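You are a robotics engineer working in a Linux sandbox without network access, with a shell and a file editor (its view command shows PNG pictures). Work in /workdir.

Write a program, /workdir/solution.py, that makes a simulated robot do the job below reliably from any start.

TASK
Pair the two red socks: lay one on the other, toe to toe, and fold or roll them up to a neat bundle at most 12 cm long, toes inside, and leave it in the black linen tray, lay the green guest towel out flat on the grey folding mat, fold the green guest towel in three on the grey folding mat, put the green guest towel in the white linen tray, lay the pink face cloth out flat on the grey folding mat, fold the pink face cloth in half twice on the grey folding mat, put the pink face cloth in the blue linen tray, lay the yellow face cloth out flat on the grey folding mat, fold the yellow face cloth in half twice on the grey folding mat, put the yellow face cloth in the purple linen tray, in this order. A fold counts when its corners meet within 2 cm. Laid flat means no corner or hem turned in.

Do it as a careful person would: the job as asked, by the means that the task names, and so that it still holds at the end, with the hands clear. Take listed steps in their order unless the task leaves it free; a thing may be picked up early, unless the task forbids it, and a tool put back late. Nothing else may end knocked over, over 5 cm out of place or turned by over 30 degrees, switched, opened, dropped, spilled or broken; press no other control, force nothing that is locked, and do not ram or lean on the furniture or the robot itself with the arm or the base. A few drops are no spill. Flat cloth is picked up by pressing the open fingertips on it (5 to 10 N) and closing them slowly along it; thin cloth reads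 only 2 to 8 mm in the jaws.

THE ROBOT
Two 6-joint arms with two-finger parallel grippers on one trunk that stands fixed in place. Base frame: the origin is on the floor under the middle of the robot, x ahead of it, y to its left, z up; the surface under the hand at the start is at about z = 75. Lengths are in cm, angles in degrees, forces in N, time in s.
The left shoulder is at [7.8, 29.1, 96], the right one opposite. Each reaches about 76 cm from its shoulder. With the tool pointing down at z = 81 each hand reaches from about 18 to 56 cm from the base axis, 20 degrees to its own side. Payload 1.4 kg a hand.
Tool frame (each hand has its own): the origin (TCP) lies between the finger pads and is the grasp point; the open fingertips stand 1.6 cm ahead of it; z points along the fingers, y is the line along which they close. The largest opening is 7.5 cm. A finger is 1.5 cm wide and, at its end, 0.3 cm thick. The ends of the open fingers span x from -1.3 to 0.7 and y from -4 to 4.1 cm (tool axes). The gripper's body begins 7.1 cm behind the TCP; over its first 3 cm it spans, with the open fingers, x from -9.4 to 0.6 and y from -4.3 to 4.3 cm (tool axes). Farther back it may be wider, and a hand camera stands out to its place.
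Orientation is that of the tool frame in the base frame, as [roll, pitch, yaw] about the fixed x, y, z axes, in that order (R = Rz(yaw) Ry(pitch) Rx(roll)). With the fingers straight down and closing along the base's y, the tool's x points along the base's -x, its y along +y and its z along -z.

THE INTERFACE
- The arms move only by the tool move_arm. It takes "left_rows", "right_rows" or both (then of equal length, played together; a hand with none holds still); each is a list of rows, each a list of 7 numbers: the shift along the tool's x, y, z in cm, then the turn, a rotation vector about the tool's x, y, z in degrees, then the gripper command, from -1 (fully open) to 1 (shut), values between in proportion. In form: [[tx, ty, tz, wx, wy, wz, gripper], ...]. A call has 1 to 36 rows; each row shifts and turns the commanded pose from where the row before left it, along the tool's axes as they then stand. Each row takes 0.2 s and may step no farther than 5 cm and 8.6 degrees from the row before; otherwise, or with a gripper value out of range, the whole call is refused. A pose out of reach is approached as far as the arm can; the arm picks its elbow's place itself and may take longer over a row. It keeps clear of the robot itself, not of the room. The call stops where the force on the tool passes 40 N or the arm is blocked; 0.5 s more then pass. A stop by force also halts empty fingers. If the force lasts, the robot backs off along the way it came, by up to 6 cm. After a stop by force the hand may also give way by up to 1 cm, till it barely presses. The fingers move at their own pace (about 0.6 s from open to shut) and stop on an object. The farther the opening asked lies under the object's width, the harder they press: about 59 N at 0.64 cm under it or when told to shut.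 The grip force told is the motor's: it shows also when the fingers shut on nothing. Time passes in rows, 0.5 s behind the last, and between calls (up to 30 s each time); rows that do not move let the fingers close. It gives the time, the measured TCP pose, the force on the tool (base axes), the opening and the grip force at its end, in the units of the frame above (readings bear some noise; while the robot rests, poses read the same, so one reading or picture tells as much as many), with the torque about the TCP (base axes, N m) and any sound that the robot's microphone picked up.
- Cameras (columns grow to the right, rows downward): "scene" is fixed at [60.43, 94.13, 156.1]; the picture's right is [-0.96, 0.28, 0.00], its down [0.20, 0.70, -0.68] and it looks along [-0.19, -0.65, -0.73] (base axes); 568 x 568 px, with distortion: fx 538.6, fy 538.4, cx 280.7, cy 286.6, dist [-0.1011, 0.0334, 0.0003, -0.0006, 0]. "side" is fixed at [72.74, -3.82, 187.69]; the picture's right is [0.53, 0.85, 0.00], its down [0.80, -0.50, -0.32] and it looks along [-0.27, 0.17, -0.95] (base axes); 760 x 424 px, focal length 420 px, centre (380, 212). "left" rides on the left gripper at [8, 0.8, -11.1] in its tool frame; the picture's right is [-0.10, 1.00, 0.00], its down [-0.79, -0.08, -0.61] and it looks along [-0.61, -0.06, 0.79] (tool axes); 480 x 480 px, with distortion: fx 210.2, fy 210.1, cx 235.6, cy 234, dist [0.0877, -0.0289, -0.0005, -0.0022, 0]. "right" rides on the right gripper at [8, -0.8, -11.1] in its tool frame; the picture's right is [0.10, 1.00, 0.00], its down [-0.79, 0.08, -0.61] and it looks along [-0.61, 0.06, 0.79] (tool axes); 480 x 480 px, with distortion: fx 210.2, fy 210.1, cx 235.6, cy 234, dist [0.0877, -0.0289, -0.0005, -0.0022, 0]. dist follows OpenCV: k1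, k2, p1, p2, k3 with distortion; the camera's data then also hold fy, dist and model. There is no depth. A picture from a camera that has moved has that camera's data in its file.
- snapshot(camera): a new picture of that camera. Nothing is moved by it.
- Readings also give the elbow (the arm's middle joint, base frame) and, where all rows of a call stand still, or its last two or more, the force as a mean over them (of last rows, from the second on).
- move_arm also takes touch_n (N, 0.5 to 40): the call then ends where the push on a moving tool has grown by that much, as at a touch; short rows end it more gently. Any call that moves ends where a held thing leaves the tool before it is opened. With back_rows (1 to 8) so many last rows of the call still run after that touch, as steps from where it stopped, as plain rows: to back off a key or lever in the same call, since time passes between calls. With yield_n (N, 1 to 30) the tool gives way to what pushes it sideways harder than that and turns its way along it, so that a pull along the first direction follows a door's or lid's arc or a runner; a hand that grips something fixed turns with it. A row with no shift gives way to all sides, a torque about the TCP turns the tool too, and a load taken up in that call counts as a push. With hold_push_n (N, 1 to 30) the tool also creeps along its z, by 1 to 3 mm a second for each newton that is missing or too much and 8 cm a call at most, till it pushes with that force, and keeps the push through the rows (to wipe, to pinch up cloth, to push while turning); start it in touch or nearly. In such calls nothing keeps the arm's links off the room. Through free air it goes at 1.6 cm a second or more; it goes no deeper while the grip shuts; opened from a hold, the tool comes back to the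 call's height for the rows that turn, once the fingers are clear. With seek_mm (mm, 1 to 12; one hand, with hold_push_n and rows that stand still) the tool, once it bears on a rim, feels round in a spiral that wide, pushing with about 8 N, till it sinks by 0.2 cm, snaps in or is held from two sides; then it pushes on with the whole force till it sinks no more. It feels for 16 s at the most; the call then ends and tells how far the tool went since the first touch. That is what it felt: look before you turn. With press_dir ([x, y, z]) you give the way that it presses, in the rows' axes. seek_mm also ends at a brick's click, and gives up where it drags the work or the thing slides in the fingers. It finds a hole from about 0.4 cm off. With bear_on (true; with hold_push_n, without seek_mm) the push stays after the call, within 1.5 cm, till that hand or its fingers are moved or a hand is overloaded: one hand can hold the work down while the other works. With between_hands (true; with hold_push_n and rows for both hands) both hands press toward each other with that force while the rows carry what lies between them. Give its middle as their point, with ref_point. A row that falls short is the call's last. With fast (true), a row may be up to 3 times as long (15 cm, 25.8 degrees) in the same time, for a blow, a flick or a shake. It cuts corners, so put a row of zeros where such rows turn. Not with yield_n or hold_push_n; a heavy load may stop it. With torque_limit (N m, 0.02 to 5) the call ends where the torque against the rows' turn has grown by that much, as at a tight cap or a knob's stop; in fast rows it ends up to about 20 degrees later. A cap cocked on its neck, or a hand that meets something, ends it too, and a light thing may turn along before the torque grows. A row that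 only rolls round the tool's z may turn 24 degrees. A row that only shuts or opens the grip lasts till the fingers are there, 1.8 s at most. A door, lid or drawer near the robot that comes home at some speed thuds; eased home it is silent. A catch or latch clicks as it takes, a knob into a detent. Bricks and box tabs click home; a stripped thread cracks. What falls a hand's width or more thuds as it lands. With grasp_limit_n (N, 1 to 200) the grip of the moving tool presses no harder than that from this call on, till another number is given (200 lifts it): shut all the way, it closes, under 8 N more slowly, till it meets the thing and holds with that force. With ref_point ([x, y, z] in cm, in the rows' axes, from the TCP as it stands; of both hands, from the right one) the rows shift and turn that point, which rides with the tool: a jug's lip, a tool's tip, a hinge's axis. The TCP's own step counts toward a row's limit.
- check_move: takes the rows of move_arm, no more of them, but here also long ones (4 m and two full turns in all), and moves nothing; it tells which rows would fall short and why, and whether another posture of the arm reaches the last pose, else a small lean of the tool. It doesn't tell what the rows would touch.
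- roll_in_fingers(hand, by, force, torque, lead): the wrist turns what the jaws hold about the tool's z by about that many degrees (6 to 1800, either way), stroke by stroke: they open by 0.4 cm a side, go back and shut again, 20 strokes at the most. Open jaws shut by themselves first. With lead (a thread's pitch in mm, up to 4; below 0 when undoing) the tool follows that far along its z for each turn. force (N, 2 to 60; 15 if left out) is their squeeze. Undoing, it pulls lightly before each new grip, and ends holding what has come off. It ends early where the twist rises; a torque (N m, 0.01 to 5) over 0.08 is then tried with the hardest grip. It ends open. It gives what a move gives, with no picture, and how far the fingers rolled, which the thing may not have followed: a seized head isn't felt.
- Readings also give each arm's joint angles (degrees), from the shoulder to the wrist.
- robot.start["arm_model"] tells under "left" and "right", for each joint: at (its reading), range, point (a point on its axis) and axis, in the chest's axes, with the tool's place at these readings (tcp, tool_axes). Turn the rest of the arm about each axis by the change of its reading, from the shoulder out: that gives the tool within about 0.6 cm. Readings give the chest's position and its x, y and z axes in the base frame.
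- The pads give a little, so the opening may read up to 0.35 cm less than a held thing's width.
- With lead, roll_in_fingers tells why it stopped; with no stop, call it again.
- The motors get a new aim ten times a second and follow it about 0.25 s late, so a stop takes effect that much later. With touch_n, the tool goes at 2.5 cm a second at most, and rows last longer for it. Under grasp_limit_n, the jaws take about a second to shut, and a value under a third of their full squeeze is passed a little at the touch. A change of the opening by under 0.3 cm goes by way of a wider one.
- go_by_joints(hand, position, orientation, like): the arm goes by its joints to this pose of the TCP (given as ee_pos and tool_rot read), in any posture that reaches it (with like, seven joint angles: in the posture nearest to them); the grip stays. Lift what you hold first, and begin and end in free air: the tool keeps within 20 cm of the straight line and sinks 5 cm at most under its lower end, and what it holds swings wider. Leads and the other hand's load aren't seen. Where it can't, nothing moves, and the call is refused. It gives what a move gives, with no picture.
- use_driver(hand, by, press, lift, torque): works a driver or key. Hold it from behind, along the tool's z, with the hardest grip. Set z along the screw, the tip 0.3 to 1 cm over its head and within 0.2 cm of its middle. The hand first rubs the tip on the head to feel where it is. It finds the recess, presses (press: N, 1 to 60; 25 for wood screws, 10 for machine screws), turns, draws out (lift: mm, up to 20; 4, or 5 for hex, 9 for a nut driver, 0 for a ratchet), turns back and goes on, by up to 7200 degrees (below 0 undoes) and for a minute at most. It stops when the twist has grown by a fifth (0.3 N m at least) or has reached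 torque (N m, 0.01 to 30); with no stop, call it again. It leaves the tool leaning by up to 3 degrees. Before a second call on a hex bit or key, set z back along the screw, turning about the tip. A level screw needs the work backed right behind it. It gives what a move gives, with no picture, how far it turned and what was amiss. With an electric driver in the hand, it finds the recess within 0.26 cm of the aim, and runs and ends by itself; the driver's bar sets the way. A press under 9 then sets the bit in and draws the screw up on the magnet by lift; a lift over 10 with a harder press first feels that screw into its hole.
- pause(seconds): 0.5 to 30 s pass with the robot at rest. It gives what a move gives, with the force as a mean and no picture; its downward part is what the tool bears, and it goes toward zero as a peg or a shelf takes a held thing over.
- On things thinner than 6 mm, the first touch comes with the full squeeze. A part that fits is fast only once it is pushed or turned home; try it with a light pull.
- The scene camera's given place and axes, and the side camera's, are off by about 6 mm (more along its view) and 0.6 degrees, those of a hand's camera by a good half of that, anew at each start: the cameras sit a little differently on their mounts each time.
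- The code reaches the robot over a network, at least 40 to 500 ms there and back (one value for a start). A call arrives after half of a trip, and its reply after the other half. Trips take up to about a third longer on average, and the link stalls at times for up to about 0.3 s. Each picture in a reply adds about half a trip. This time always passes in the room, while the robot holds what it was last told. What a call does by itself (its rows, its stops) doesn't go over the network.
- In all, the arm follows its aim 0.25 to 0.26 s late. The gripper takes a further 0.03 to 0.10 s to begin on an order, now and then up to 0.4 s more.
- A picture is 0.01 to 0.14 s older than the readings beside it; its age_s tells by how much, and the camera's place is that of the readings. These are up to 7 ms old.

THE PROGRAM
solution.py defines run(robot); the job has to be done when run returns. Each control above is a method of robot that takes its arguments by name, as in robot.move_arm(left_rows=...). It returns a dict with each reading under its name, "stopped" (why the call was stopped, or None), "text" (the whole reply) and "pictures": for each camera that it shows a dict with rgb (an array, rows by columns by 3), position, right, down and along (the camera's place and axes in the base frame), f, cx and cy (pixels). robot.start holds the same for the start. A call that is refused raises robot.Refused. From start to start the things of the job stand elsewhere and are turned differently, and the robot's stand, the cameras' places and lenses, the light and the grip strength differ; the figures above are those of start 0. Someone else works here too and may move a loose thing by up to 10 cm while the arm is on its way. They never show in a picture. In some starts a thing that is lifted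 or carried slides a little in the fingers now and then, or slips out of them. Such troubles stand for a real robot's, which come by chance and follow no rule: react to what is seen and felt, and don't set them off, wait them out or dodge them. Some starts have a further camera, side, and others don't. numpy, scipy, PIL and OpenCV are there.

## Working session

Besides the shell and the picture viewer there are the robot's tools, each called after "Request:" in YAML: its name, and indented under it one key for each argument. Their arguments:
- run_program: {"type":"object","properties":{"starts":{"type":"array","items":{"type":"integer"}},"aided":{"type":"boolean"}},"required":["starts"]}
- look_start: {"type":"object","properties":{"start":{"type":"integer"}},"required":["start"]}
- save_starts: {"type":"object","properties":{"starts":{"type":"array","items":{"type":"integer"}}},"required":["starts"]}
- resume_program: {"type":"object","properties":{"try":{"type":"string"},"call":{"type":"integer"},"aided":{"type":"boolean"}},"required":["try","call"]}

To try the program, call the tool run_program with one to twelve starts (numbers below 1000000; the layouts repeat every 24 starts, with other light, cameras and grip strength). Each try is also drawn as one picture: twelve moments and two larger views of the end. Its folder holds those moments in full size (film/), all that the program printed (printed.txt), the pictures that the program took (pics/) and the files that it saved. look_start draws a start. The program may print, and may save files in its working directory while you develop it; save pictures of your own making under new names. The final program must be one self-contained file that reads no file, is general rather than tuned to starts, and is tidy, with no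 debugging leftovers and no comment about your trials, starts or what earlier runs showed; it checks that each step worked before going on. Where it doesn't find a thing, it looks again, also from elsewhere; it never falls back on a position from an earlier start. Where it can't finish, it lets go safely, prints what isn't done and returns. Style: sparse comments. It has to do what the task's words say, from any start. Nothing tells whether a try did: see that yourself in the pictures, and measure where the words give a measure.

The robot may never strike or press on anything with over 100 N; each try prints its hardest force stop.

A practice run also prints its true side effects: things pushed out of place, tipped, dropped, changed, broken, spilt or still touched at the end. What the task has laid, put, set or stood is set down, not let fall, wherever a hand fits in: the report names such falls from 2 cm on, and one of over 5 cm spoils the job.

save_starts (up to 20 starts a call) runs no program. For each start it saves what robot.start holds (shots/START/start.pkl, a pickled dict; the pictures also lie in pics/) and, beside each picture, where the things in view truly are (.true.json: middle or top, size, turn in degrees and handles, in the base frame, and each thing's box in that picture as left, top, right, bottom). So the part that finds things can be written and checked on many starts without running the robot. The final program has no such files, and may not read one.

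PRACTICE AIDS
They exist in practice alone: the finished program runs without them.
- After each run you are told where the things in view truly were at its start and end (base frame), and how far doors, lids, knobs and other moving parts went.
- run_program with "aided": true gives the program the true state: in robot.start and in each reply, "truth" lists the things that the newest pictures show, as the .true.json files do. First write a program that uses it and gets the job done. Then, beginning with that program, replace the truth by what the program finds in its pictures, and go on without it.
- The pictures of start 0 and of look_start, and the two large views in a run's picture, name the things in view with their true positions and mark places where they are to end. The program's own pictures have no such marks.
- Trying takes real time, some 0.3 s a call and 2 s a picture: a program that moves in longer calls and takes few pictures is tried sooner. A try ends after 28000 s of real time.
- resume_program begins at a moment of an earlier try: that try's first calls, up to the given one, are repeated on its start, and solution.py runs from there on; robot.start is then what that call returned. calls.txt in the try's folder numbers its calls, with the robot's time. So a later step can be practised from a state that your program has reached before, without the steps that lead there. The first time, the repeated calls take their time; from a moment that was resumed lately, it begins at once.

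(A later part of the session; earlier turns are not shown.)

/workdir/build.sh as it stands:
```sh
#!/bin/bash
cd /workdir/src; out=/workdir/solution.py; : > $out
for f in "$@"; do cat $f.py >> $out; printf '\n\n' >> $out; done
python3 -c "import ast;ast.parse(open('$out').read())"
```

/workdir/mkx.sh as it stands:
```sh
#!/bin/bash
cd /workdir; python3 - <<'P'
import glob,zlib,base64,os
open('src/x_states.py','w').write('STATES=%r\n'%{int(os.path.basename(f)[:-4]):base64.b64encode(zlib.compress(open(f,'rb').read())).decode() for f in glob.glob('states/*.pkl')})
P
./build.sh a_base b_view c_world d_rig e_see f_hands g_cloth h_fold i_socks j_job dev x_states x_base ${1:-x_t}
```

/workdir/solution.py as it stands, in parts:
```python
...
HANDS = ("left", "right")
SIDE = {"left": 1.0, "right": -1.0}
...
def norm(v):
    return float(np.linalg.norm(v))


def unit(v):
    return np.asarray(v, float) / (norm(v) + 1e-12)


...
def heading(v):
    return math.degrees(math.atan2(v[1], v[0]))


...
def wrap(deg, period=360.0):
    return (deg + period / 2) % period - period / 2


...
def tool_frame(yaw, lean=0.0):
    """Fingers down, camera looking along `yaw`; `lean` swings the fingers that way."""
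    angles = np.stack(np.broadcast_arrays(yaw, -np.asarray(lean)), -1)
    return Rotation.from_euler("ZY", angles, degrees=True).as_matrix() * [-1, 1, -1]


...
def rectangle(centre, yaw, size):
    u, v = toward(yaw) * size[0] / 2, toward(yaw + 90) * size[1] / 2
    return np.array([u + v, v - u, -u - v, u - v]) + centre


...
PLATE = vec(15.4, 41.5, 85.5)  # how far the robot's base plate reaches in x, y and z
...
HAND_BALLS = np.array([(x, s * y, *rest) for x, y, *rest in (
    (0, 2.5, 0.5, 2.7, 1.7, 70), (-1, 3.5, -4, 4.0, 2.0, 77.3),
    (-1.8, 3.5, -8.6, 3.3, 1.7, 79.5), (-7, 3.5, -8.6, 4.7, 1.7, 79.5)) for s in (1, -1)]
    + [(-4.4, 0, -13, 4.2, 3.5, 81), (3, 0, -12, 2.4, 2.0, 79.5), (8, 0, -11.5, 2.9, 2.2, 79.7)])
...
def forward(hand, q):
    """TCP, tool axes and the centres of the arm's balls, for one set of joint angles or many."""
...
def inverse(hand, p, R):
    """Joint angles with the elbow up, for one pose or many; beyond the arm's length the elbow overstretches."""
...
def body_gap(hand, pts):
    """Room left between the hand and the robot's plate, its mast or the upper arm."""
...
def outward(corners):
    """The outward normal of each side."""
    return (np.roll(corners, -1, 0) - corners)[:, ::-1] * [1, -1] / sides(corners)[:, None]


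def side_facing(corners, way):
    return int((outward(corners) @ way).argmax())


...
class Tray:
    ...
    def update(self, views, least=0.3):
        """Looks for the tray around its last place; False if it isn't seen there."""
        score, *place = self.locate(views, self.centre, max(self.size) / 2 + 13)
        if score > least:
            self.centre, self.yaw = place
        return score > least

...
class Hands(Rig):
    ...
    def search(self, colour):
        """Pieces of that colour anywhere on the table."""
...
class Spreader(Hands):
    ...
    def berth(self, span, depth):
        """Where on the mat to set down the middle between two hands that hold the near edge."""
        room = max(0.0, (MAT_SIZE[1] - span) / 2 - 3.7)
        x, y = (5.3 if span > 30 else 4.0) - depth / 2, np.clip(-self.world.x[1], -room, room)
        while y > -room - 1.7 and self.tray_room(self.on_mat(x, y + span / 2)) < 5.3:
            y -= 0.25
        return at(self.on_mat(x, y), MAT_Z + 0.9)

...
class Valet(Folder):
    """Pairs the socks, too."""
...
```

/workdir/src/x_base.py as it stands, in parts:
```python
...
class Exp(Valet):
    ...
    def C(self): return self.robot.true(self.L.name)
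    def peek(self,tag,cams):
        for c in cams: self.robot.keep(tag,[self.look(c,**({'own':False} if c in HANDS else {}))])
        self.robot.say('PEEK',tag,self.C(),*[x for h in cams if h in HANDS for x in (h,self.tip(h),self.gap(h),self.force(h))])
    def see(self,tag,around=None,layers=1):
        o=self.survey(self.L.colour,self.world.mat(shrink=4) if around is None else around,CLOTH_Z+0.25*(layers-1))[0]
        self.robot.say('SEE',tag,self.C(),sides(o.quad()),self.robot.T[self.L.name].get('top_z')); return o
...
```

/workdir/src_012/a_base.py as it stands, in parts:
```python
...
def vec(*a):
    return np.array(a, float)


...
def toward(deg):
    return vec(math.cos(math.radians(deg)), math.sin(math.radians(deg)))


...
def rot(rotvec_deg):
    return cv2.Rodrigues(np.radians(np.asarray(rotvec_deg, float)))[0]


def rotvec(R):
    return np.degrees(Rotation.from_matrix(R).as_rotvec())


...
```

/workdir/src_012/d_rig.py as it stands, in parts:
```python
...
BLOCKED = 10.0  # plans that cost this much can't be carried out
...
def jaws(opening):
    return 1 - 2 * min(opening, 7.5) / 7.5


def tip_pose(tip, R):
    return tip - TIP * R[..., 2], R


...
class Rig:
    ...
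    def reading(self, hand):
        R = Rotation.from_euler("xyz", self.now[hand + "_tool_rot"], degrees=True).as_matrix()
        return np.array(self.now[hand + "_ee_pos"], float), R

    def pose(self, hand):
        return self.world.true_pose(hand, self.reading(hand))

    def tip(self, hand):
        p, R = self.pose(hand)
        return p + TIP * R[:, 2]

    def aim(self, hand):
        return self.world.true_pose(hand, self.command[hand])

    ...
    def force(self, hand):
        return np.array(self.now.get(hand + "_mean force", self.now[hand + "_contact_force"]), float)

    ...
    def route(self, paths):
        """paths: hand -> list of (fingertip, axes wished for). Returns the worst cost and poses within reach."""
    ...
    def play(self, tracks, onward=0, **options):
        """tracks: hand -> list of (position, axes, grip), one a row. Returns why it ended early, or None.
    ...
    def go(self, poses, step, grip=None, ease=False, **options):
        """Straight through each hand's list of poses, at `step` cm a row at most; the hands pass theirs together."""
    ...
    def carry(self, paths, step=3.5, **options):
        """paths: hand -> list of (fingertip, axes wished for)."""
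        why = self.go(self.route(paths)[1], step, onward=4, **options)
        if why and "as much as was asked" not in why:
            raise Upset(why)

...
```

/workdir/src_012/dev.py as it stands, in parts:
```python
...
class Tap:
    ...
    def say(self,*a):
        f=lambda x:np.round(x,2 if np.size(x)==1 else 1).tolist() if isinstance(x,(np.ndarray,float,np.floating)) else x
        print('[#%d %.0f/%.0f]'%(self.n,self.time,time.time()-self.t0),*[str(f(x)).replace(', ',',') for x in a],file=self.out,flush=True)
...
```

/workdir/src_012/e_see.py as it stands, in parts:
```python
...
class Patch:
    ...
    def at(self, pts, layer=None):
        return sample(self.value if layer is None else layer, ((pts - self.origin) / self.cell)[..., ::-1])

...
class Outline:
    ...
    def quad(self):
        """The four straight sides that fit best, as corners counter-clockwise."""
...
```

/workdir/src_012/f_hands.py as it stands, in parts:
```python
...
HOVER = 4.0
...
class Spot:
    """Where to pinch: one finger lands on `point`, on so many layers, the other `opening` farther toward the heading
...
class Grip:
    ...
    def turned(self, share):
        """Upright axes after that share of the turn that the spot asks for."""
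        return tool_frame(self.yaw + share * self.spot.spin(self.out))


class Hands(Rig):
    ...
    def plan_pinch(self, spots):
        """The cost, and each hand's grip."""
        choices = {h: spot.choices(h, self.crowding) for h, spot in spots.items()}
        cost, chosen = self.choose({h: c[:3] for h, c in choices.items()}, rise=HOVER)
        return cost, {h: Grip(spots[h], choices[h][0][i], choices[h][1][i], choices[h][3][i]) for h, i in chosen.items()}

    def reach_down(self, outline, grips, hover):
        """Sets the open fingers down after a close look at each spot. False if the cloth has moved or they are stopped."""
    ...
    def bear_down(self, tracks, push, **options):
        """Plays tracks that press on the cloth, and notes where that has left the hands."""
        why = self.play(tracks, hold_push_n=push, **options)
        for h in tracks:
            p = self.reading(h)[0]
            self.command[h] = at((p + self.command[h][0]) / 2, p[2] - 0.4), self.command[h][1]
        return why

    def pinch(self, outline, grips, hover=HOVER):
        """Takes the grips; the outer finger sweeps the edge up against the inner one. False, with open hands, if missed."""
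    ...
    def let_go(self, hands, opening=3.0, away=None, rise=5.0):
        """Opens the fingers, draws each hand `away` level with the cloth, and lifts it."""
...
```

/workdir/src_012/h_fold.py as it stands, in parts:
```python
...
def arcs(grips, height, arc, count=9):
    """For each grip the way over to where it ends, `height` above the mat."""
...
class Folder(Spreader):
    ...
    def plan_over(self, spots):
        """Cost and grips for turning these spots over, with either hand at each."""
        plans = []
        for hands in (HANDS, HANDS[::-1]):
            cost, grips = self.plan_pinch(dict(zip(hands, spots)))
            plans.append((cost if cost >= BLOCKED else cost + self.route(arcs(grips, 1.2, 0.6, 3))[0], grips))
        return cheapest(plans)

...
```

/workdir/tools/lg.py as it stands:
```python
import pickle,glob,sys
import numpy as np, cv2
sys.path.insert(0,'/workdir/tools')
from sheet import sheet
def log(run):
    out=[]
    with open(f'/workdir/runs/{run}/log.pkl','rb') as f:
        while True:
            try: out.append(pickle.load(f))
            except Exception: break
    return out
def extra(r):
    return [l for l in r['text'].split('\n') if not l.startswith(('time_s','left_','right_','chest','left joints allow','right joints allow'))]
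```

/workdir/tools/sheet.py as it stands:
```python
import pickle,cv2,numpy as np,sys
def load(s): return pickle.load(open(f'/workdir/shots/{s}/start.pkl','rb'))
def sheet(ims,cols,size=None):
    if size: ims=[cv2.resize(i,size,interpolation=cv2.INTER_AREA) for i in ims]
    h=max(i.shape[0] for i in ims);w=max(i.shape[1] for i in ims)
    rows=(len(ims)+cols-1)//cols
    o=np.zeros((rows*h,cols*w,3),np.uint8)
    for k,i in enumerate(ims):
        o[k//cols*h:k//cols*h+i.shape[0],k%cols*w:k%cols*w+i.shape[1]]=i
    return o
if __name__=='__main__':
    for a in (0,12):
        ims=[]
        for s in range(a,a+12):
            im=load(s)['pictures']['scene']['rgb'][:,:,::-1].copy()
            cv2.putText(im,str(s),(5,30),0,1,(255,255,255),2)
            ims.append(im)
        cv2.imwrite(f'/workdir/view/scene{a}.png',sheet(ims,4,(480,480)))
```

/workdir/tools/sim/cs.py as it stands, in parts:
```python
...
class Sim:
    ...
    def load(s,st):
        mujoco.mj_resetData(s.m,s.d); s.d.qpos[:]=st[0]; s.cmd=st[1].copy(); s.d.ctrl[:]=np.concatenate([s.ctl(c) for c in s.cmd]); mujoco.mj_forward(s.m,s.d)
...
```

```bash
cd /workdir; cat > src/x_t.py <<'E'
def slide(f,o,points,pivot,shift,turn,push,opening,step=1.2):
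    spots={h:Spot(p-vec(0,opening/2),90,90,opening,1,0.0,turn=turn) for h,p in points.items()}
    for h,p in points.items(): spots[h].ends=pivot+shift+rot([0,0,turn])[:2,:2]@(p-pivot)
    best=None
    for out in range(0,180,30):
        sp={h:Spot(p-toward(out)*opening/2,out,0,opening,1,0.0,turn=turn,ends=spots[h].ends) for h,p in points.items()}
        cost,grips=f.plan_pinch(sp)
        paths={h:[(at(pivot+shift*t,0)+rot([0,0,turn*t])@((g.tip-at(pivot,0))*(1+0.02*t,1+0.02*t,1)),rot([0,0,turn*t])@g.axes) for t in np.linspace(0,1,7)[1:]] for h,g in grips.items()}
        c2,poses=f.route(paths)
        if best is None or cost+3*c2<best[0]: best=cost+3*c2,grips,poses
    cost,grips,poses=best; f.robot.say('slide cost',cost,[g.out for g in grips.values()])
    assert cost<BLOCKED and f.reach_down(o,grips,HOVER)
    f.bear_down({h:[(*f.aim(h),f.grip[h])]*3 for h in grips},push); f.robot.say('pressed',*[x for h in grips for x in (f.tip(h),f.force(h))])
    dz={h:f.aim(h)[0]-tip_pose(g.tip,g.axes)[0] for h,g in grips.items()}
    f.go({h:[(p+dz[h],R) for p,R in poses[h]] for h in grips},step,hold_push_n=push)
    for h in grips:
        p=f.reading(h)[0]; f.command[h]=at((p+f.command[h][0])/2,p[2]-0.4),f.command[h][1]
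    f.robot.say('slid',*[x for h in grips for x in (f.tip(h),f.force(h))],f.C())
    f.let_go(grips,0.0)
def trial(f,tap):
    run=int(os.getcwd().split('/')[-1][:3])
    o=f.see('flat'); c=o.centre
    slide(f,o,{'left':c+8*toward(110),'right':c-8*toward(110)},c,vec(1,2),-40,2.0,2.0); o=f.see('two')
    c=o.centre; slide(f,o,{'right':c},c,vec(0,0),40,2.0,7.0); o=f.see('one')
E
./mkx.sh
```

```text
(no output)
```

Request:
resume_program:
  try: "012_start74"
  call: 66
  aided: true

```text
start 74: the program ran to its end; ended at 191 s after 25 calls; force stops 0; side effects: none; picture: runs/015_start74/film.png
truly, at the start (base frame, cm): linen sock top [67.1, 10.3, 75.4], turned 88.0 degrees; red sock middle [27.5, -12.9, 75.7], its own corners (two of the hem, then the upper outer ends) [[19.4, -25.0, 75.8], [33.5, -15.7, 75.8], [31.9, 1.7, 75.8], [26.3, 0.8, 76.0]], the middle of its top edge [26.2, -15.4, 75.4], 100% lying open; red sock middle [43.4, -18.3, 75.7], its own corners (two of the hem, then the upper outer ends) [[37.3, -31.5, 75.8], [49.8, -20.1, 75.8], [45.4, -3.2, 75.9], [40.0, -4.9, 76.0]], the middle of its top edge [42.5, -21.0, 75.4], 100% lying open; green guest towel middle [61.5, -11.6, 77.9], its own corners [[62.5, -4.4, 75.3], [69.8, -11.3, 75.8], [54.2, -22.8, 75.4], [65.0, -6.0, 80.0]], 21% lying open; grey folding mat top [34.0, -17.8, 75.3], turned 90.0 degrees; linen towel top [33.0, 13.7, 75.4], turned -90.0 degrees; pink face cloth middle [41.8, -49.9, 77.0], its own corners [[34.6, -44.4, 76.1], [39.0, -52.0, 75.3], [37.7, -60.7, 75.3], [37.8, -42.9, 76.4]], 30% lying open; linen pink top [26.0, 31.4, 75.4], turned -90.0 degrees; yellow face cloth middle [59.5, -39.8, 76.9], its own corners [[67.6, -33.7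, 77.5], [67.4, -42.6, 76.5], [61.3, -52.6, 76.8], [58.9, -31.2, 75.3]], 32% lying open; linen yellow top [45.2, 31.9, 75.4], turned -87.0 degrees; white linen tray middle [33.0, 13.7, 76.5], turned -90.0 degrees; blue linen tray middle [26.0, 31.4, 76.5], turned -90.0 degrees; purple linen tray middle [45.2, 31.9, 76.5], turned -87.0 degrees
truly, at the end (base frame, cm): linen sock top [67.1, 10.3, 75.4], turned 88.0 degrees; red sock middle [68.2, 10.3, 76.9], its own corners (two of the hem, then the upper outer ends) [[70.8, 8.1, 77.5], [64.6, 14.7, 76.1], [69.5, 13.6, 75.6], [68.9, 8.0, 75.5]], the middle of its top edge [63.2, 8.4, 77.3], 43% lying open; red sock middle [68.4, 9.8, 76.9], its own corners (two of the hem, then the upper outer ends) [[70.0, 9.1, 76.5], [63.5, 14.0, 77.0], [68.3, 12.4, 75.6], [67.6, 7.2, 75.5]], the middle of its top edge [64.3, 8.2, 75.9], 33% lying open; green guest towel middle [61.5, -11.6, 77.9], its own corners [[62.5, -4.4, 75.3], [69.8, -11.3, 75.8], [54.2, -22.8, 75.4], [65.0, -6.0, 80.0]], 21% lying open; grey folding mat top [34.0, -17.8, 75.3], turned 90.0 degrees; linen towel top [33.0, 13.7, 75.4], turned -90.0 degrees; pink face cloth middle [41.5, -49.8, 77.0], its own corners [[34.6, -44.5, 76.1], [39.0, -52.0, 75.3], [37.8, -60.9, 75.2], [37.3, -42.1, 75.3]], 31% lying open; linen pink top [26.0, 31.4, 75.4], turned -90.0 degrees; yellow face cloth middle [36.3, -9.6, 76.0], its own corners [[39.5, -25.2, 75.6], [22.4, -15.0, 75.6], [32.7, 4.8, 76.9], [50.5, -3.7, 75.6]], 81% lying open; linen yellow top [45.2, 31.9, 75.4], turned -87.0 degrees; address label middle [37.5, 48.0, 82.5], turned -90.0 degrees; label feeder middle [40.1, 48.0, 78.7], turned -90.0 degrees; blue linen tray middle [26.0, 31.4, 76.5],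 turned -90.0 degrees; red tape gun middle [35.4, 62.9, 77.9], turned 2.0 degrees; white linen tray middle [33.0, 13.7, 76.5], turned -90.0 degrees; purple linen tray middle [45.2, 31.9, 76.5], turned -87.0 degrees
truly, parts that move: brown carton right bottom flap turns from 90 (shut) to 0 (open) degrees: -0 at the start, -0 to -0 on the way, -0 at the end; brown carton back bottom flap turns from 90 (shut) to 0 (open) degrees: 0 at the start, 0 to 0 on the way, 0 at the end
```

```bash
cd /workdir; cat runs/015*/say.txt | cut -c1-330; python3 tools/vs.py 3 420 '015_start74/v/*yellow*'
```

```text
[#4 157/8] SEE flat [[45.8,-24.7,75.6],[22.1,-22.3,75.6],[23.7,1.2,76.9],[47.4,-0.0,75.6]] [23.3,24.4,24.2,24.2] 76.9
[#4 157/8] slide cost 0.16 [np.float64(90.0),np.float64(90.0)]
[#6 162/17] close left [0.0,0.0] 0.0 yaw/lean -0.0 7.0
[#7 162/18] close right [0.0,0.0] 0.0 yaw/lean -0.0 7.0
[#8 164/22] down [32.1,-3.9,76.0] [-0.2,0.8,7.8] [37.6,-18.9,75.8] [1.8,0.4,8.2]
[#9 165/28] pressed [32.1,-4.0,76.0] [0.3,-0.3,5.1] [37.5,-19.0,76.0] [-0.2,-0.0,3.5]
[#10 167/37] slid [38.0,-2.5,76.1] [-3.7,0.8,2.1] [33.9,-16.9,76.1] [1.4,1.4,4.5] [[37.4,-25.4,75.6],[22.2,-15.2,75.6],[32.0,4.4,76.9],[48.8,-3.8,75.6]]
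[#15 176/55] SEE two [[37.5,-25.5,75.6],[22.2,-14.8,75.6],[32.0,4.6,77.0],[48.9,-4.0,75.6]] [20.9,20.3,23.2,20.6] 78.9
[#15 176/55] slide cost 0.0 [np.float64(120.0)]
[#17 178/59] close right [0.0,0.0] 0.0 yaw/lean 30.0 0.0
[#18 180/62] down [35.6,-9.7,75.8] [0.9,0.0,7.6]
[#19 181/65] pressed [35.6,-9.7,75.9] [0.8,0.5,4.7]
[#20 183/72] slid [35.2,-10.2,76.0] [-0.2,-1.2,3.9] [[38.3,-25.5,75.6],[21.3,-15.3,75.6],[31.6,4.5,76.9],[49.4,-4.0,75.6]]
[#25 190/88] SEE one [[38.4,-25.5,75.6],[21.3,-15.3,75.6],[31.6,4.5,76.9],[49.4,-4.0,75.6]] [21.5,21.2,23.1,20.8] 78.7
3
```

View /workdir/view/a.png

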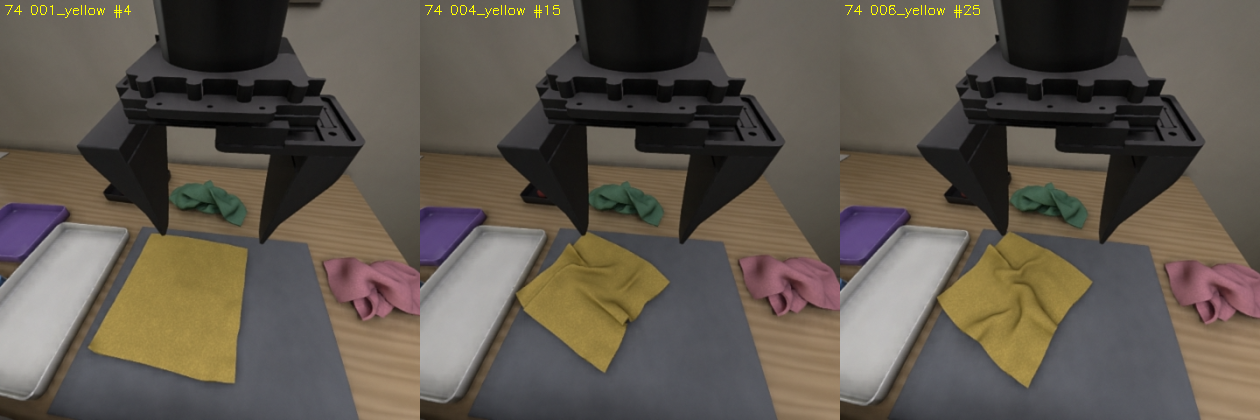

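```bash
cd /workdir; export OMP_NUM_THREADS=1; cat > /tmp/h.py <<'E'
import sys,re; sys.path.insert(0,'/workdir/tools')
from lg import log
import numpy as np
for run in ('012_start84','012_start75','012_start81'):
    say=open(f'/workdir/runs/{run}/say.txt').read()
    L=log(run)
    for n in [int(x) for x in re.findall(r'\[#(\d+) [^\]]*\] doubling',say)][:3]:
        print(run,n)
        for i in range(n-7,n-2):
            name,kw,r,t=L[i]
            T=[x for x in r.get('truth',[]) if 'green' in x['name'] and 'own_corners' in x]
            if name=='move_arm' and T: print('  ',i+1,np.round(r['left_ee_pos']),np.round(r['right_ee_pos']),np.round(T[0]['own_corners']).astype(int).tolist())
E
python3 /tmp/h.py
```

```text
012_start84 104
   98 [26. -6. 77.] [49. -5. 77.] [[24, 32, 76], [48, 33, 76], [50, -7, 76], [25, -7, 76]]
   99 [27. -5. 77.] [49. -4. 78.] [[23, 32, 76], [48, 33, 76], [50, -4, 75], [27, -6, 76]]
   100 [ 48.  16. 115.] [ 48.  -6. 116.] [[49, 19, 77], [49, -6, 77], [48, -5, 114], [48, 15, 115]]
   101 [30. 15. 82.] [31. -5. 82.] [[45, 18, 76], [49, -7, 76], [30, -6, 80], [30, 15, 81]]
012_start84 251
   245 [26. -6. 77.] [48. -5. 77.] [[25, -8, 76], [49, -6, 76], [48, 33, 76], [23, 30, 78]]
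   246 [26. -6. 77.] [48. -4. 77.] [[26, -6, 76], [48, -5, 77], [48, 32, 76], [24, 30, 78]]
   247 [ 47.  15. 115.] [ 48.  -6. 116.] [[47, 14, 115], [48, -6, 116], [45, -6, 78], [50, 18, 79]]
   248 [30. 15. 81.] [31. -5. 82.] [[30, 14, 80], [31, -6, 82], [49, -7, 76], [44, 18, 76]]
012_start84 559
   553 [25. -6. 77.] [48. -6. 77.] [[50, -6, 76], [25, -7, 78], [23, 31, 76], [48, 33, 76]]
   554 [27. -5. 77.] [48. -4. 77.] [[49, -4, 76], [26, -5, 78], [23, 31, 76], [48, 32, 76]]
   555 [ 47.  15. 115.] [ 48.  -6. 116.] [[48, -6, 114], [46, 16, 116], [48, 16, 77], [46, -8, 78]]
   556 [30. 15. 82.] [31. -5. 82.] [[31, -6, 80], [30, 15, 83], [42, 15, 76], [50, -8, 76]]
012_start81 113
   107 [46. 14. 79.] [26. 10. 77.] [[25, 10, 78], [48, 12, 76], [50, -27, 76], [24, -26, 76]]
   108 [ 48.  12. 104.] [ 40.  -6. 105.] [[39, -6, 105], [46, -1, 82], [50, -27, 76], [26, -22, 76]]
   109 [ 48.  11. 113.] [ 47. -10. 114.] [[46, -10, 115], [52, -13, 93], [47, -24, 76], [38, -2, 80]]
   110 [30. 11. 81.] [ 31. -10.  82.] [[30, -10, 82], [39, -11, 78], [47, -24, 76], [36, -3, 77]]
```

```bash
cd /workdir; export OMP_NUM_THREADS=1; grep -h -B2 "PLAN part" runs/012_start72/say.txt | cut -c1-250 | head -6; cat > tools/feas2.py <<'E'
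import pickle,numpy as np,os,sys,time
G={}; exec(open('/workdir/solution.py').read(),G); globals().update(G)
class R:
    start=pickle.load(open('/workdir/shots/0/start.pkl','rb')); P={}
    def vary(self,n,*o,**k): return self.P.get(n,o[0])
r=R(); f=Valet(r)
def plan(q,k,skews,inset,give=10):
    (a,b),out=np.roll(q,-k,0)[:2],outward(q)[k]; spots={}
    for h,s,c,skew in zip(HANDS,(1,-1),(a,b),skews):
        edge=c+s*inset*unit(b-a); spots[h]=Spot(edge-2.7*out+s*unit(b-a)*0,heading(out)-s*skew,give,3.7,1,4.0,over=True,turn=wrap(180-heading(out))+2*s*skew,ends=f.berth(21,10)[:2]+(0,10*SIDE[h]))
    cost,g=f.plan_pinch(spots); return cost,[round(math.degrees(math.acos(min(1,-x.axes[2,2])))) for x in g.values()],spots['left'].point.round()
for my in (-28,-18,-8,2,7,12,17):
    f.world.x[:3]=34,my,0; t=f.trays['white']; t.centre,t.yaw=vec(33,my+31),0
    for cx in (36.5,):
      q=rectangle(vec(cx,my-1),0,(25.2,39.3))
      for way in (-1,1):
        k=side_facing(q,vec(0,way))
        print(my,way,' '.join('%s:%4.1f'%(sk,plan(q,k,sk,2.7)[0]) for sk in ((0,0),(15,15),(30,30),(45,45),(0,30),(30,0),(15,45),(45,15))),plan(q,k,(45,45),2.7)[1:])
E
python3 tools/feas2.py
```

```text
[#139 328/1363] taut 34.94 0.49 0.28
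[#145 339/1392] NOTE flat None [25.8,39.3,25.7,40.0] misfit 1.0 off 0.7 err None 1.0 77.4 [[50.1,26.4,75.6],[25.5,25.5,77.4],[24.9,-13.2,76.1],[50.2,-13.4,75.7]]
[#145 339/1392] PLAN part 6.28 ['left','right'] [-1.0,0.0] {}
--
[#285 691/2314] taut 34.44 0.44 0.48
[#291 702/2342] NOTE flat None [25.4,39.7,25.6,39.2] misfit 0.59 off 0.44 err None 1.0 76.7 [[24.3,26.6,75.6],[49.3,26.5,76.7],[49.7,-12.1,75.9],[24.6,-12.2,75.6]]
-28 -1 (0, 0):201.2 (15, 15):174.2 (30, 30):151.3 (45, 45):133.8 (0, 30):201.5 (30, 0):151.0 (15, 45):175.0 (45, 15):133.0 ([41, 4], array([ 27., -46.]))
-28 1 (0, 0):15.1 (15, 15):15.7 (30, 30): 6.4 (45, 45): 6.3 (0, 30):15.3 (30, 0):17.2 (15, 45): 5.4 (45, 15): 8.0 ([27, 8], array([ 46., -12.]))
-18 -1 (0, 0):130.0 (15, 15):113.3 (30, 30):95.7 (45, 45):79.6 (0, 30):131.0 (30, 0):94.7 (15, 45):114.3 (45, 15):78.0 ([41, 4], array([ 27., -36.]))
-18 1 (0, 0):13.5 (15, 15):14.4 (30, 30):15.3 (45, 45): 5.2 (0, 30):13.4 (30, 0):15.5 (15, 45): 3.1 (45, 15): 9.3 ([15, 8], array([46., -2.]))
-8 -1 (0, 0):74.6 (15, 15):56.5 (30, 30):47.9 (45, 45):26.3 (0, 30):76.2 (30, 0):46.5 (15, 45):58.5 (45, 15):24.2 ([32, 27], array([ 27., -26.]))
-8 1 (0, 0):13.3 (15, 15):14.0 (30, 30):14.7 (45, 45): 4.5 (0, 30):13.2 (30, 0):15.0 (15, 45): 3.1 (45, 15):16.1 ([21, 8], array([46.,  8.]))
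2 -1 (0, 0):26.2 (15, 15):26.2 (30, 30):23.6 (45, 45):17.0 (0, 30):27.6 (30, 0):22.9 (15, 45):28.1 (45, 15):15.5 ([15, 21], array([ 27., -16.]))
2 1 (0, 0):33.4 (15, 15):33.6 (30, 30):24.1 (45, 45):17.4 (0, 30):23.2 (30, 0):34.8 (15, 45):15.6 (45, 15):35.6 ([27, 15], array([46., 18.]))
7 -1 (0, 0):13.3 (15, 15):14.0 (30, 30):14.6 (45, 45): 4.6 (0, 30):14.9 (30, 0):13.1 (15, 45):16.0 (45, 15): 3.0 ([8, 21], array([ 27., -11.]))
7 1 (0, 0):56.9 (15, 15):53.6 (30, 30):34.1 (45, 45):24.0 (0, 30):32.6 (30, 0):58.3 (15, 45):21.8 (45, 15):55.6 ([21, 27], array([46., 23.]))
12 -1 (0, 0):13.4 (15, 15):14.2 (30, 30):14.9 (45, 45): 4.7 (0, 30):15.2 (30, 0):13.3 (15, 45):16.5 (45, 15): 3.2 ([8, 21], array([27., -6.]))
12 1 (0, 0):87.6 (15, 15):62.1 (30, 30):49.5 (45, 45):28.7 (0, 30):48.3 (30, 0):89.1 (15, 45):26.1 (45, 15):64.0 ([41, 37], array([46., 28.]))
17 -1 (0, 0):13.2 (15, 15):14.4 (30, 30):15.2 (45, 45): 5.1 (0, 30):15.5 (30, 0):13.4 (15, 45):16.8 (45, 15): 3.2 ([8, 21], array([27., -1.]))
17 1 (0, 0):114.9 (15, 15):97.1 (30, 30):76.0 (45, 45):57.6 (0, 30):74.7 (30, 0):116.2 (15, 45):56.0 (45, 15):98.8 ([21, 41], array([46., 33.]))
```

```bash
cd /workdir; export OMP_NUM_THREADS=1; cat > tools/feas2.py <<'E'
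import pickle,numpy as np,os,sys,time
G={}; exec(open('/workdir/solution.py').read(),G); globals().update(G)
class R:
    start=pickle.load(open('/workdir/shots/0/start.pkl','rb')); P={}
    def vary(self,n,*o,**k): return self.P.get(n,o[0])
r=R(); f=Valet(r)
def spot(h,c,out,skew,s,dip=4):
    o=heading(out)-s*skew; return Spot(c-2.7*out-2.7*toward(heading(out)-s*90),o,0,3.7,1,dip)
for y in (-12,-17,-22,-27):
  for nx in (24,26):
    N=vec(nx,y); F=vec(nx+25.2,y); out=vec(0,-1)
    print(y,nx,'left at N:',' '.join('%d:%.1f'%(sk,f.plan_pinch({'left':spot('left',N,out,sk,1)})[0]) for sk in (0,15,30,45,60,75,90)),'| right at F',' '.join('%d:%.1f'%(sk,f.plan_pinch({'right':spot('right',F,out,sk,-1)})[0]) for sk in (0,20,45)),
     '| both',' '.join('%d/%d:%.1f'%(a,b,f.plan_pinch({'left':spot('left',N,out,a,1),'right':spot('right',F,out,b,-1)})[0]) for a,b in ((15,0),(30,0),(45,0),(45,20),(45,45),(60,20),(75,20))))
for x in (50,54,57):
  for yc in (0,8,-9,-19):
    out=vec(1,0); print('far end',x,yc,' '.join('%d:%.1f'%(sk,f.plan_pinch({'left':spot('left',vec(x,yc+12.6),out,sk,-1),'right':spot('right',vec(x,yc-12.6),out,sk,1)})[0]) for sk in (0,10,20,30,45)))
for x in (18,19,20,21):
    out=vec(-1,0); print('near end',x,[' '.join('%d:%.1f'%(sk,f.plan_pinch({'left':spot('left',vec(x,yc+12.6),out,sk,1),'right':spot('right',vec(x,yc-12.6),out,sk,-1)})[0]) for sk in (0,15)) for yc in (0,8,-9,-19)])
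for x in (48,52,56,60):
    print('top',x,[round(f.route({h:[(vec(x,yc+10*SIDE[h],113),tool_frame(-90*SIDE[h]))] for h in HANDS})[0],1) for yc in (0,8,-9,-19)])
E
python3 tools/feas2.py
```

```text
-12 24 left at N: 0:0.1 15:0.3 30:0.2 45:0.0 60:0.0 75:0.0 90:0.5 | right at F 0:0.0 20:0.0 45:0.0 | both 15/0:12.7 30/0:12.7 45/0:12.2 45/20:12.0 45/45:11.9 60/20:0.7 75/20:0.3
-12 26 left at N: 0:0.1 15:0.1 30:0.0 45:0.0 60:0.0 75:0.0 90:0.0 | right at F 0:0.0 20:0.0 45:0.0 | both 15/0:12.8 30/0:12.5 45/0:1.5 45/20:0.9 45/45:0.9 60/20:0.3 75/20:0.3
-17 24 left at N: 0:0.9 15:18.6 30:14.3 45:10.8 60:0.1 75:0.1 90:0.5 | right at F 0:0.0 20:0.0 45:0.0 | both 15/0:25.3 30/0:24.3 45/0:19.1 45/20:12.3 45/45:12.3 60/20:0.8 75/20:0.4
-17 26 left at N: 0:0.9 15:16.6 30:14.4 45:0.5 60:0.0 75:0.0 90:0.1 | right at F 0:0.0 20:0.0 45:0.0 | both 15/0:24.1 30/0:21.0 45/0:1.9 45/20:1.2 45/45:1.2 60/20:0.4 75/20:0.4
-22 24 left at N: 0:31.8 15:28.4 30:30.3 45:23.2 60:0.6 75:0.3 90:0.6 | right at F 0:0.0 20:0.0 45:0.0 | both 15/0:38.2 30/0:31.6 45/0:24.1 45/20:23.9 45/45:24.1 60/20:1.6 75/20:0.7
-22 26 left at N: 0:33.7 15:23.7 30:20.3 45:13.2 60:0.4 75:0.3 90:0.2 | right at F 0:0.0 20:0.0 45:0.0 | both 15/0:27.6 30/0:21.6 45/0:13.9 45/20:13.7 45/45:13.9 60/20:0.7 75/20:0.5
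-27 24 left at N: 0:65.7 15:41.4 30:37.1 45:26.3 60:14.7 75:0.8 90:0.8 | right at F 0:0.0 20:0.0 45:0.0 | both 15/0:56.0 30/0:49.8 45/0:28.5 45/20:28.4 45/45:28.8 60/20:15.8 75/20:1.2
-27 26 left at N: 0:67.4 15:39.5 30:29.5 45:18.6 60:0.7 75:0.6 90:0.6 | right at F 0:0.0 20:0.0 45:0.0 | both 15/0:52.8 30/0:32.0 45/0:19.5 45/20:19.6 45/45:19.8 60/20:1.3 75/20:0.8
far end 50 0 0:0.4 10:0.3 20:0.2 30:0.1 45:0.0
far end 50 8 0:0.6 10:0.4 20:0.3 30:0.2 45:0.2
far end 50 -9 0:0.6 10:0.5 20:0.3 30:0.2 45:0.2
far end 50 -19 0:1.4 10:1.0 20:0.7 30:0.7 45:0.6
far end 54 0 0:0.9 10:0.5 20:0.4 30:0.4 45:0.3
far end 54 8 0:1.1 10:0.8 20:0.6 30:0.5 45:0.4
far end 54 -9 0:1.3 10:0.8 20:0.7 30:0.5 45:0.4
far end 54 -19 0:41.1 10:1.9 20:1.3 30:0.9 45:0.9
far end 57 0 0:1.7 10:1.4 20:1.0 30:0.8 45:0.7
far end 57 8 0:33.2 10:1.7 20:1.3 30:0.8 45:0.8
far end 57 -9 0:35.1 10:1.7 20:1.1 30:0.8 45:0.8
far end 57 -19 0:60.5 10:43.7 20:13.7 30:1.8 45:1.3
near end 18 ['0:70.8 15:63.1', '0:70.7 15:62.5', '0:70.7 15:62.5', '0:70.7 15:62.1']
near end 19 ['0:60.8 15:53.0', '0:60.7 15:52.8', '0:60.7 15:52.7', '0:60.8 15:52.4']
near end 20 ['0:51.4 15:42.8', '0:51.4 15:43.2', '0:51.4 15:45.2', '0:51.5 15:45.3']
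near end 21 ['0:44.9 15:32.7', '0:45.0 15:35.9', '0:45.0 15:36.9', '0:45.1 15:36.6']
top 48 [np.float64(1.6), np.float64(1.8), np.float64(1.9), np.float64(2.5)]
top 52 [np.float64(2.2), np.float64(2.2), np.float64(2.3), np.float64(2.8)]
top 56 [np.float64(2.5), np.float64(2.8), np.float64(2.8), np.float64(3.6)]
top 60 [np.float64(3.2), np.float64(3.5), np.float64(3.5), np.float64(4.1)]
```

```bash
cd /workdir; cat > src/x_t.py <<'E'
def skewfold(f,o,way,skews,share=1.0,turn=2.0,bite=2.6,arc=0.55,away=0.0,height=1.3):
    tap=f.robot; q=o.quad(); k=side_facing(q,way); (a,b,c,d),out=np.roll(q,-k,0),outward(q)[k]; spots=[]
    for s,corner,far in((1,a,d),(-1,b,c)):
        skew=skews[int(corner[0]>(a[0]+b[0])/2)]; along=s*unit(b-a)
        sp=Spot(corner+bite*(along-out),heading(out)-s*skew,6,bite/np.abs(toward(skew)).max()+1.0,1,4.0,over=True,turn=turn*s*skew)
        sp.ends=corner+share*(far-corner)+bite*(along+out); spots.append(sp)
    cost,grips=f.plan_over(spots); tap.say('cost',cost,*[x for h,g in grips.items() for x in (h,g.spot.point,g.ends,g.out,g.yaw)])
    assert cost<BLOCKED and f.pinch(o,grips); f.peek('shut',HANDS)
    paths=arcs(grips,height,arc); f.carry(paths,2.5); f.peek('end',HANDS)
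    tap.say('axes',*[x for h,g in grips.items() for x in (h,rotvec(f.pose(h)[1]@g.turned(1).T))])
    f.play({h:[(*f.aim(h),jaws(3.5))]*3 for h in HANDS}); f.peek('open',HANDS)
    f.let_go(grips,away={h:-out*away for h in HANDS}); return f.see('half',layers=2)
def trial(f,tap):
    run=int(os.getcwd().split('/')[-1][:3]); tap.P.update(push=4.0,squeeze=10.0,anchor1=1.0)
    o=f.see('flat')
    if run==16: skewfold(f,o,vec(0,-1),(60,20))
    if run==17: skewfold(f,o,vec(0,1),(60,20))
E
sed -i 's/why = self.play(tracks, hold_push_n=push, \*\*options)/why = self.play(tracks, onward=2, hold_push_n=push, **options)/' src/f_hands.py
./mkx.sh
```

```text
(no output)
```

Request:
resume_program:
  try: "012_start76"
  call: 66
  aided: true

```text
start 76: the program ran to its end; ended at 161 s after 9 calls; force stops 0; side effects: none; picture: runs/016_start76/film.png
truly, at the start (base frame, cm): linen sock top [70.8, 25.8, 75.4], turned -108.0 degrees; red sock middle [26.4, -6.8, 75.7], its own corners (two of the hem, then the upper outer ends) [[18.1, -18.8, 75.8], [32.3, -9.7, 75.8], [31.0, 7.7, 75.8], [25.4, 6.9, 76.0]], the middle of its top edge [25.0, -9.3, 75.4], 100% lying open; red sock middle [43.8, -9.3, 75.7], its own corners (two of the hem, then the upper outer ends) [[38.0, -22.6, 75.8], [50.2, -11.1, 75.8], [45.6, 5.8, 75.8], [40.2, 4.0, 76.0]], the middle of its top edge [42.9, -12.0, 75.4], 100% lying open; green guest towel middle [59.7, 0.3, 77.1], its own corners [[61.7, 6.8, 75.3], [69.2, 0.7, 75.7], [52.6, -10.5, 75.4], [47.9, 8.1, 75.6]], 31% lying open; grey folding mat top [34.0, -7.8, 75.3], turned 90.0 degrees; linen towel top [33.0, 23.7, 75.4], turned -90.0 degrees; pink face cloth middle [39.0, -41.2, 76.9], its own corners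 [[33.3, -33.3, 75.9], [36.5, -42.2, 75.3], [33.0, -51.6, 75.1], [38.4, -31.2, 75.4]], 33% lying open; linen pink top [26.0, 41.4, 75.4], turned -90.0 degrees; yellow face cloth middle [57.6, -28.4, 76.8], its own corners [[66.7, -23.5, 75.5], [63.3, -33.5, 75.3], [57.2, -40.6, 75.3], [59.4, -19.1, 75.3]], 33% lying open; linen yellow top [43.7, 41.6, 75.4], turned -91.0 degrees; white linen tray middle [33.0, 23.7, 76.5], turned -90.0 degrees; blue linen tray middle [26.0, 41.4, 76.5], turned -90.0 degrees; purple linen tray middle [43.7, 41.6, 76.5], turned -91.0 degrees
truly, at the end (base frame, cm): linen sock top [70.8, 25.8, 75.4], turned -108.0 degrees; red sock middle [69.9, 25.4, 77.0], its own corners (two of the hem, then the upper outer ends) [[69.6, 26.1, 76.6], [64.5, 27.8, 76.9], [68.9, 28.9, 75.9], [68.7, 24.2, 75.9]], the middle of its top edge [66.9, 22.2, 75.7], 34% lying open; red sock middle [69.5, 25.7, 77.0], its own corners (two of the hem, then the upper outer ends) [[72.0, 25.5, 77.0], [66.4, 29.4, 77.2], [69.0, 28.8, 75.5], [68.6, 23.2, 75.5]], the middle of its top edge [65.7, 22.7, 77.3], 40% lying open; green guest towel middle [59.7, 0.3, 77.0], its own corners [[61.7, 6.8, 75.3], [69.2, 0.7, 75.7], [52.6, -10.5, 75.4], [47.9, 8.1, 75.6]], 32% lying open; grey folding mat top [34.0, -7.8, 75.3], turned 90.0 degrees; linen towel top [33.0, 23.7, 75.4], turned -90.0 degrees; pink face cloth middle [36.1, -0.5, 75.6], its own corners [[47.9, -13.4, 75.8], [23.8, -11.6, 76.9], [24.4, 12.3, 75.9], [48.6, 11.2, 75.6]], 100% lying open; linen pink top [26.0, 41.4, 75.4], turned -90.0 degrees; yellow face cloth middle [57.6, -28.4, 76.8], its own corners [[66.7, -23.5, 75.5], [63.3, -33.5, 75.3], [57.2, -40.6, 75.3], [59.4, -19.1, 75.3]], 33%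 lying open; linen yellow top [43.7, 41.6, 75.4], turned -91.0 degrees; white linen tray middle [33.0, 23.7, 76.5], turned -90.0 degrees
```

Request:
resume_program:
  try: "012_start74"
  call: 66
  aided: true

```text
start 74: the program ran to its end; ended at 188 s after 21 calls; force stops 0; side effects: none; picture: runs/017_start74/film.png
truly, at the start (base frame, cm): linen sock top [67.1, 10.3, 75.4], turned 88.0 degrees; red sock middle [27.5, -12.9, 75.7], its own corners (two of the hem, then the upper outer ends) [[19.4, -25.0, 75.8], [33.5, -15.7, 75.8], [31.9, 1.7, 75.8], [26.3, 0.8, 76.0]], the middle of its top edge [26.2, -15.4, 75.4], 100% lying open; red sock middle [43.4, -18.3, 75.7], its own corners (two of the hem, then the upper outer ends) [[37.3, -31.5, 75.8], [49.8, -20.1, 75.8], [45.4, -3.2, 75.9], [40.0, -4.9, 76.0]], the middle of its top edge [42.5, -21.0, 75.4], 100% lying open; green guest towel middle [61.5, -11.6, 77.9], its own corners [[62.5, -4.4, 75.3], [69.8, -11.3, 75.8], [54.2, -22.8, 75.4], [65.0, -6.0, 80.0]], 21% lying open; grey folding mat top [34.0, -17.8, 75.3], turned 90.0 degrees; linen towel top [33.0, 13.7, 75.4], turned -90.0 degrees; pink face cloth middle [41.8, -49.9, 77.0], its own corners [[34.6, -44.4, 76.1], [39.0, -52.0, 75.3], [37.7, -60.7, 75.3], [37.8, -42.9, 76.4]], 30% lying open; linen pink top [26.0, 31.4, 75.4], turned -90.0 degrees; yellow face cloth middle [59.5, -39.8, 76.9], its own corners [[67.6, -33.7, 77.5], [67.4, -42.6, 76.5], [61.3, -52.6, 76.8], [58.9, -31.2, 75.3]], 32% lying open; linen yellow top [45.2, 31.9, 75.4], turned -87.0 degrees; white linen tray middle [33.0, 13.7, 76.5], turned -90.0 degrees; blue linen tray middle [26.0, 31.4, 76.5], turned -90.0 degrees;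 purple linen tray middle [45.2, 31.9, 76.5], turned -87.0 degrees
truly, at the end (base frame, cm): linen sock top [67.1, 10.3, 75.4], turned 88.0 degrees; red sock middle [68.2, 10.3, 76.9], its own corners (two of the hem, then the upper outer ends) [[70.8, 8.1, 77.5], [64.6, 14.7, 76.1], [69.5, 13.6, 75.6], [68.9, 8.0, 75.5]], the middle of its top edge [63.2, 8.4, 77.3], 43% lying open; red sock middle [68.4, 9.8, 76.9], its own corners (two of the hem, then the upper outer ends) [[70.0, 9.1, 76.5], [63.5, 14.0, 77.0], [68.3, 12.4, 75.6], [67.6, 7.2, 75.5]], the middle of its top edge [64.3, 8.2, 75.9], 33% lying open; green guest towel middle [61.5, -11.6, 77.9], its own corners [[62.5, -4.4, 75.3], [69.8, -11.3, 75.8], [54.2, -22.8, 75.4], [65.0, -6.0, 80.0]], 21% lying open; grey folding mat top [34.0, -17.8, 75.3], turned 90.0 degrees; linen towel top [33.0, 13.7, 75.4], turned -90.0 degrees; pink face cloth middle [41.5, -49.8, 77.0], its own corners [[34.6, -44.5, 76.1], [39.0, -52.0, 75.3], [37.8, -60.9, 75.2], [37.3, -42.1, 75.3]], 31% lying open; linen pink top [26.0, 31.4, 75.4], turned -90.0 degrees; yellow face cloth middle [35.3, -17.3, 75.9], its own corners [[47.2, -23.7, 75.6], [23.4, -21.9, 75.6], [23.3, -21.7, 76.3], [46.5, -23.4, 77.6]], 51% lying open; linen yellow top [45.2, 31.9, 75.4], turned -87.0 degrees; address label middle [37.5, 48.0, 82.5], turned -90.0 degrees; label feeder middle [40.1, 48.0, 78.7], turned -90.0 degrees; blue linen tray middle [26.0, 31.4, 76.5], turned -90.0 degrees; red tape gun middle [35.4, 62.9, 77.9], turned 2.0 degrees; purple linen tray middle [45.2, 31.9, 76.5], turned -87.0 degrees; brown carton right bottom flap middle [25.8, 79.5, 75.4], turned to -0.0 degrees (shut 90.0, open 0.0)
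truly, parts that move: brown carton right bottom flap turns from 90 (shut) to 0 (open) degrees: -0 at the start, -0 to -0 on the way, -0 at the end; brown carton back bottom flap turns from 90 (shut) to 0 (open) degrees: 0 at the start, 0 to 0 on the way, 0 at the end
```

```bash
cd /workdir; cat runs/01[67]*/say.txt | grep -v close | cut -c1-300; python3 tools/zoom.py 2 450 16 016_76:$(ls runs/016*/v | tail -1 | cut -c1-3) 017_74:$(ls runs/017*/v | tail -1 | cut -c1-3)
```

```text
[#4 153/9] SEE flat [[47.5,-13.3,75.8],[23.4,-11.5,76.9],[24.0,12.4,75.9],[48.2,11.3,75.6]] [24.5,24.7,24.6,24.4] 76.9
[#4 153/9] cost 1.19 left [25.9,-9.5] [26.6,9.8] -159.64 -69.64 right [45.3,-10.8] [45.7,8.6] -73.64 16.36
[#8 159/18]    ! left hand out of reach: row 1 (row 1: the arm would meet the robot's body; short by 0.3 cm and 0.0 degrees)
[#9 161/21] ABORT Traceback (most recent call last):
  File "solution.py",line 1899,in run
    try: trial(f,tap)
         ~~~~~^^^^^^^
  File "solution.py",line 1918,in trial
    if run==16: skewfold(f,o,vec(0,-1),(60,20))
                ~~~~~~~~^^^^^^^^^^^^^^^^^^^^^^^
  File "solution.py",line 1910,in skewfold
    assert cost<BLOCKED and f.pinch(o,grips); f.peek('shut',HANDS)
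           ^^^^^^^^^^^^^^^^^^^^^^^^^^^^^^^^^
AssertionError

[#4 157/7] SEE flat [[45.8,-24.7,75.6],[22.1,-22.3,75.6],[23.7,1.2,76.9],[47.4,-0.0,75.6]] [23.4,24.4,24.2,24.2] 76.9
[#4 157/8] cost 1.14 right [45.0,-2.9] [43.5,-21.9] 65.1 -24.9 left [26.0,-1.3] [24.5,-19.4] 145.1 55.1
[#9 169/31] down [45.8,-1.0,75.7] [-2.4,-2.1,1.5] [24.3,-0.3,75.7] [0.6,2.1,11.6]
[#10 173/48] shut [45.2,-2.4,75.8] [1.6,1.5,5.1] 0.56 10.3 [26.1,-1.7,75.9] [-0.0,0.0,5.6] 0.39 8.1
[#12 173/53] PEEK shut [[46.1,-24.0,75.6],[22.1,-22.4,75.6],[26.2,-0.9,77.8],[45.9,-2.6,75.8]] left [26.1,-1.7,75.9] 0.39 [-0.0,0.0,5.6] right [45.2,-2.4,75.8] 0.56 [1.6,1.5,5.1]
[#15 178/74] PEEK end [[46.1,-24.0,75.6],[22.1,-22.4,75.6],[24.9,-19.5,78.7],[44.3,-21.2,76.7]] left [24.8,-19.5,76.8] 0.41 [0.2,1.0,2.5] right [43.5,-21.7,76.8] 0.51 [-0.5,-0.2,0.1]
[#15 178/74] axes right [15.9,-0.1,-0.7] left [-16.1,-7.9,0.7]
[#18 180/85] PEEK open [[46.1,-24.0,75.6],[22.6,-22.2,75.6],[23.7,-21.0,78.8],[45.1,-22.8,78.5]] left [24.7,-19.6,76.7] 3.47 [0.1,0.6,1.3] right [43.6,-21.7,76.9] 3.55 [-0.8,0.2,0.2]
[#21 188/101] SEE half [[46.1,-24.0,75.6],[22.3,-22.2,75.6],[22.2,-22.0,76.3],[45.4,-23.7,77.6]] [11.5,23.4,12.1,25.0] 77.6
2
```

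View /workdir/view/a.png

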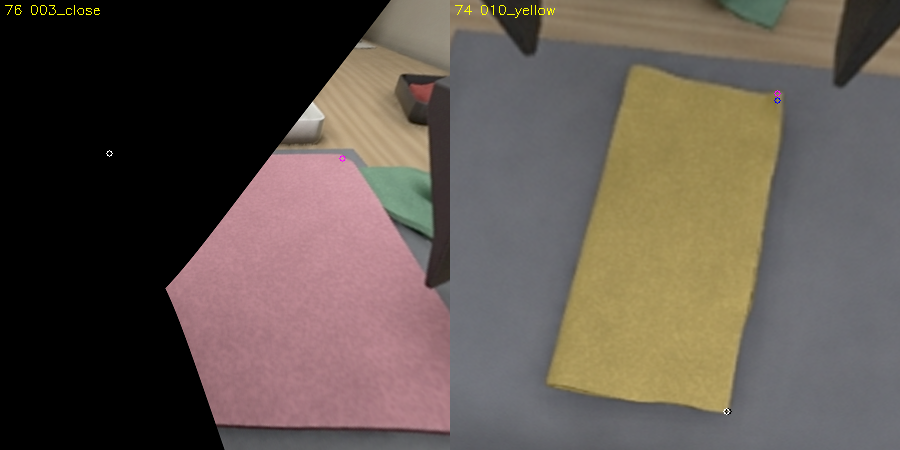

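```bash
cd /workdir; export OMP_NUM_THREADS=1; cat > /tmp/h.py <<'E'
import sys,re,glob; sys.path.insert(0,'/workdir/tools')
from lg import log
import numpy as np
G={}; exec(open('/workdir/solution.py').read(),G); globals().update(G)
for run in [p.split('/')[-1] for p in sorted(glob.glob('/workdir/runs/01[2-9]_*'))]:
    try: L=log(run)
    except Exception: continue
    for i,(name,kw,r,t) in enumerate(L):
        if name=='move_arm':
            for h in HANDS:
                m=re.search(h+r" hand out of reach: .{0,60}robot's body[^)]*",r['text'])
                if m:
                    p=np.array(r[h+'_ee_pos']); R=Rotation.from_euler('xyz',r[h+'_tool_rot'],degrees=True).as_matrix(); q=inverse(h,p,R); pts=forward(h,q)[2]
                    own=pts[:len(HAND_BALLS)]; over=np.abs(own)-PLATE; g=np.linalg.norm(np.maximum(over,0),axis=-1)+np.minimum(over.max(-1),0)-HAND_BALLS[:,3]
                    print(run,i+1,h,p.round(1),q.round(),'gap %.1f'%body_gap(h,pts[None])[0],g.argmin(),own[g.argmin()].round(1),m.group(0)[-32:])
E
python3 /tmp/h.py | head -30; grep close runs/016*/say.txt
```

```text
[#6 157/15] close left [-0.5,-1.0] 0.0 yaw/lean -69.64 8.06
[#7 157/16] close right [-0.1,0.3] 0.0 yaw/lean 16.36 14.55
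```

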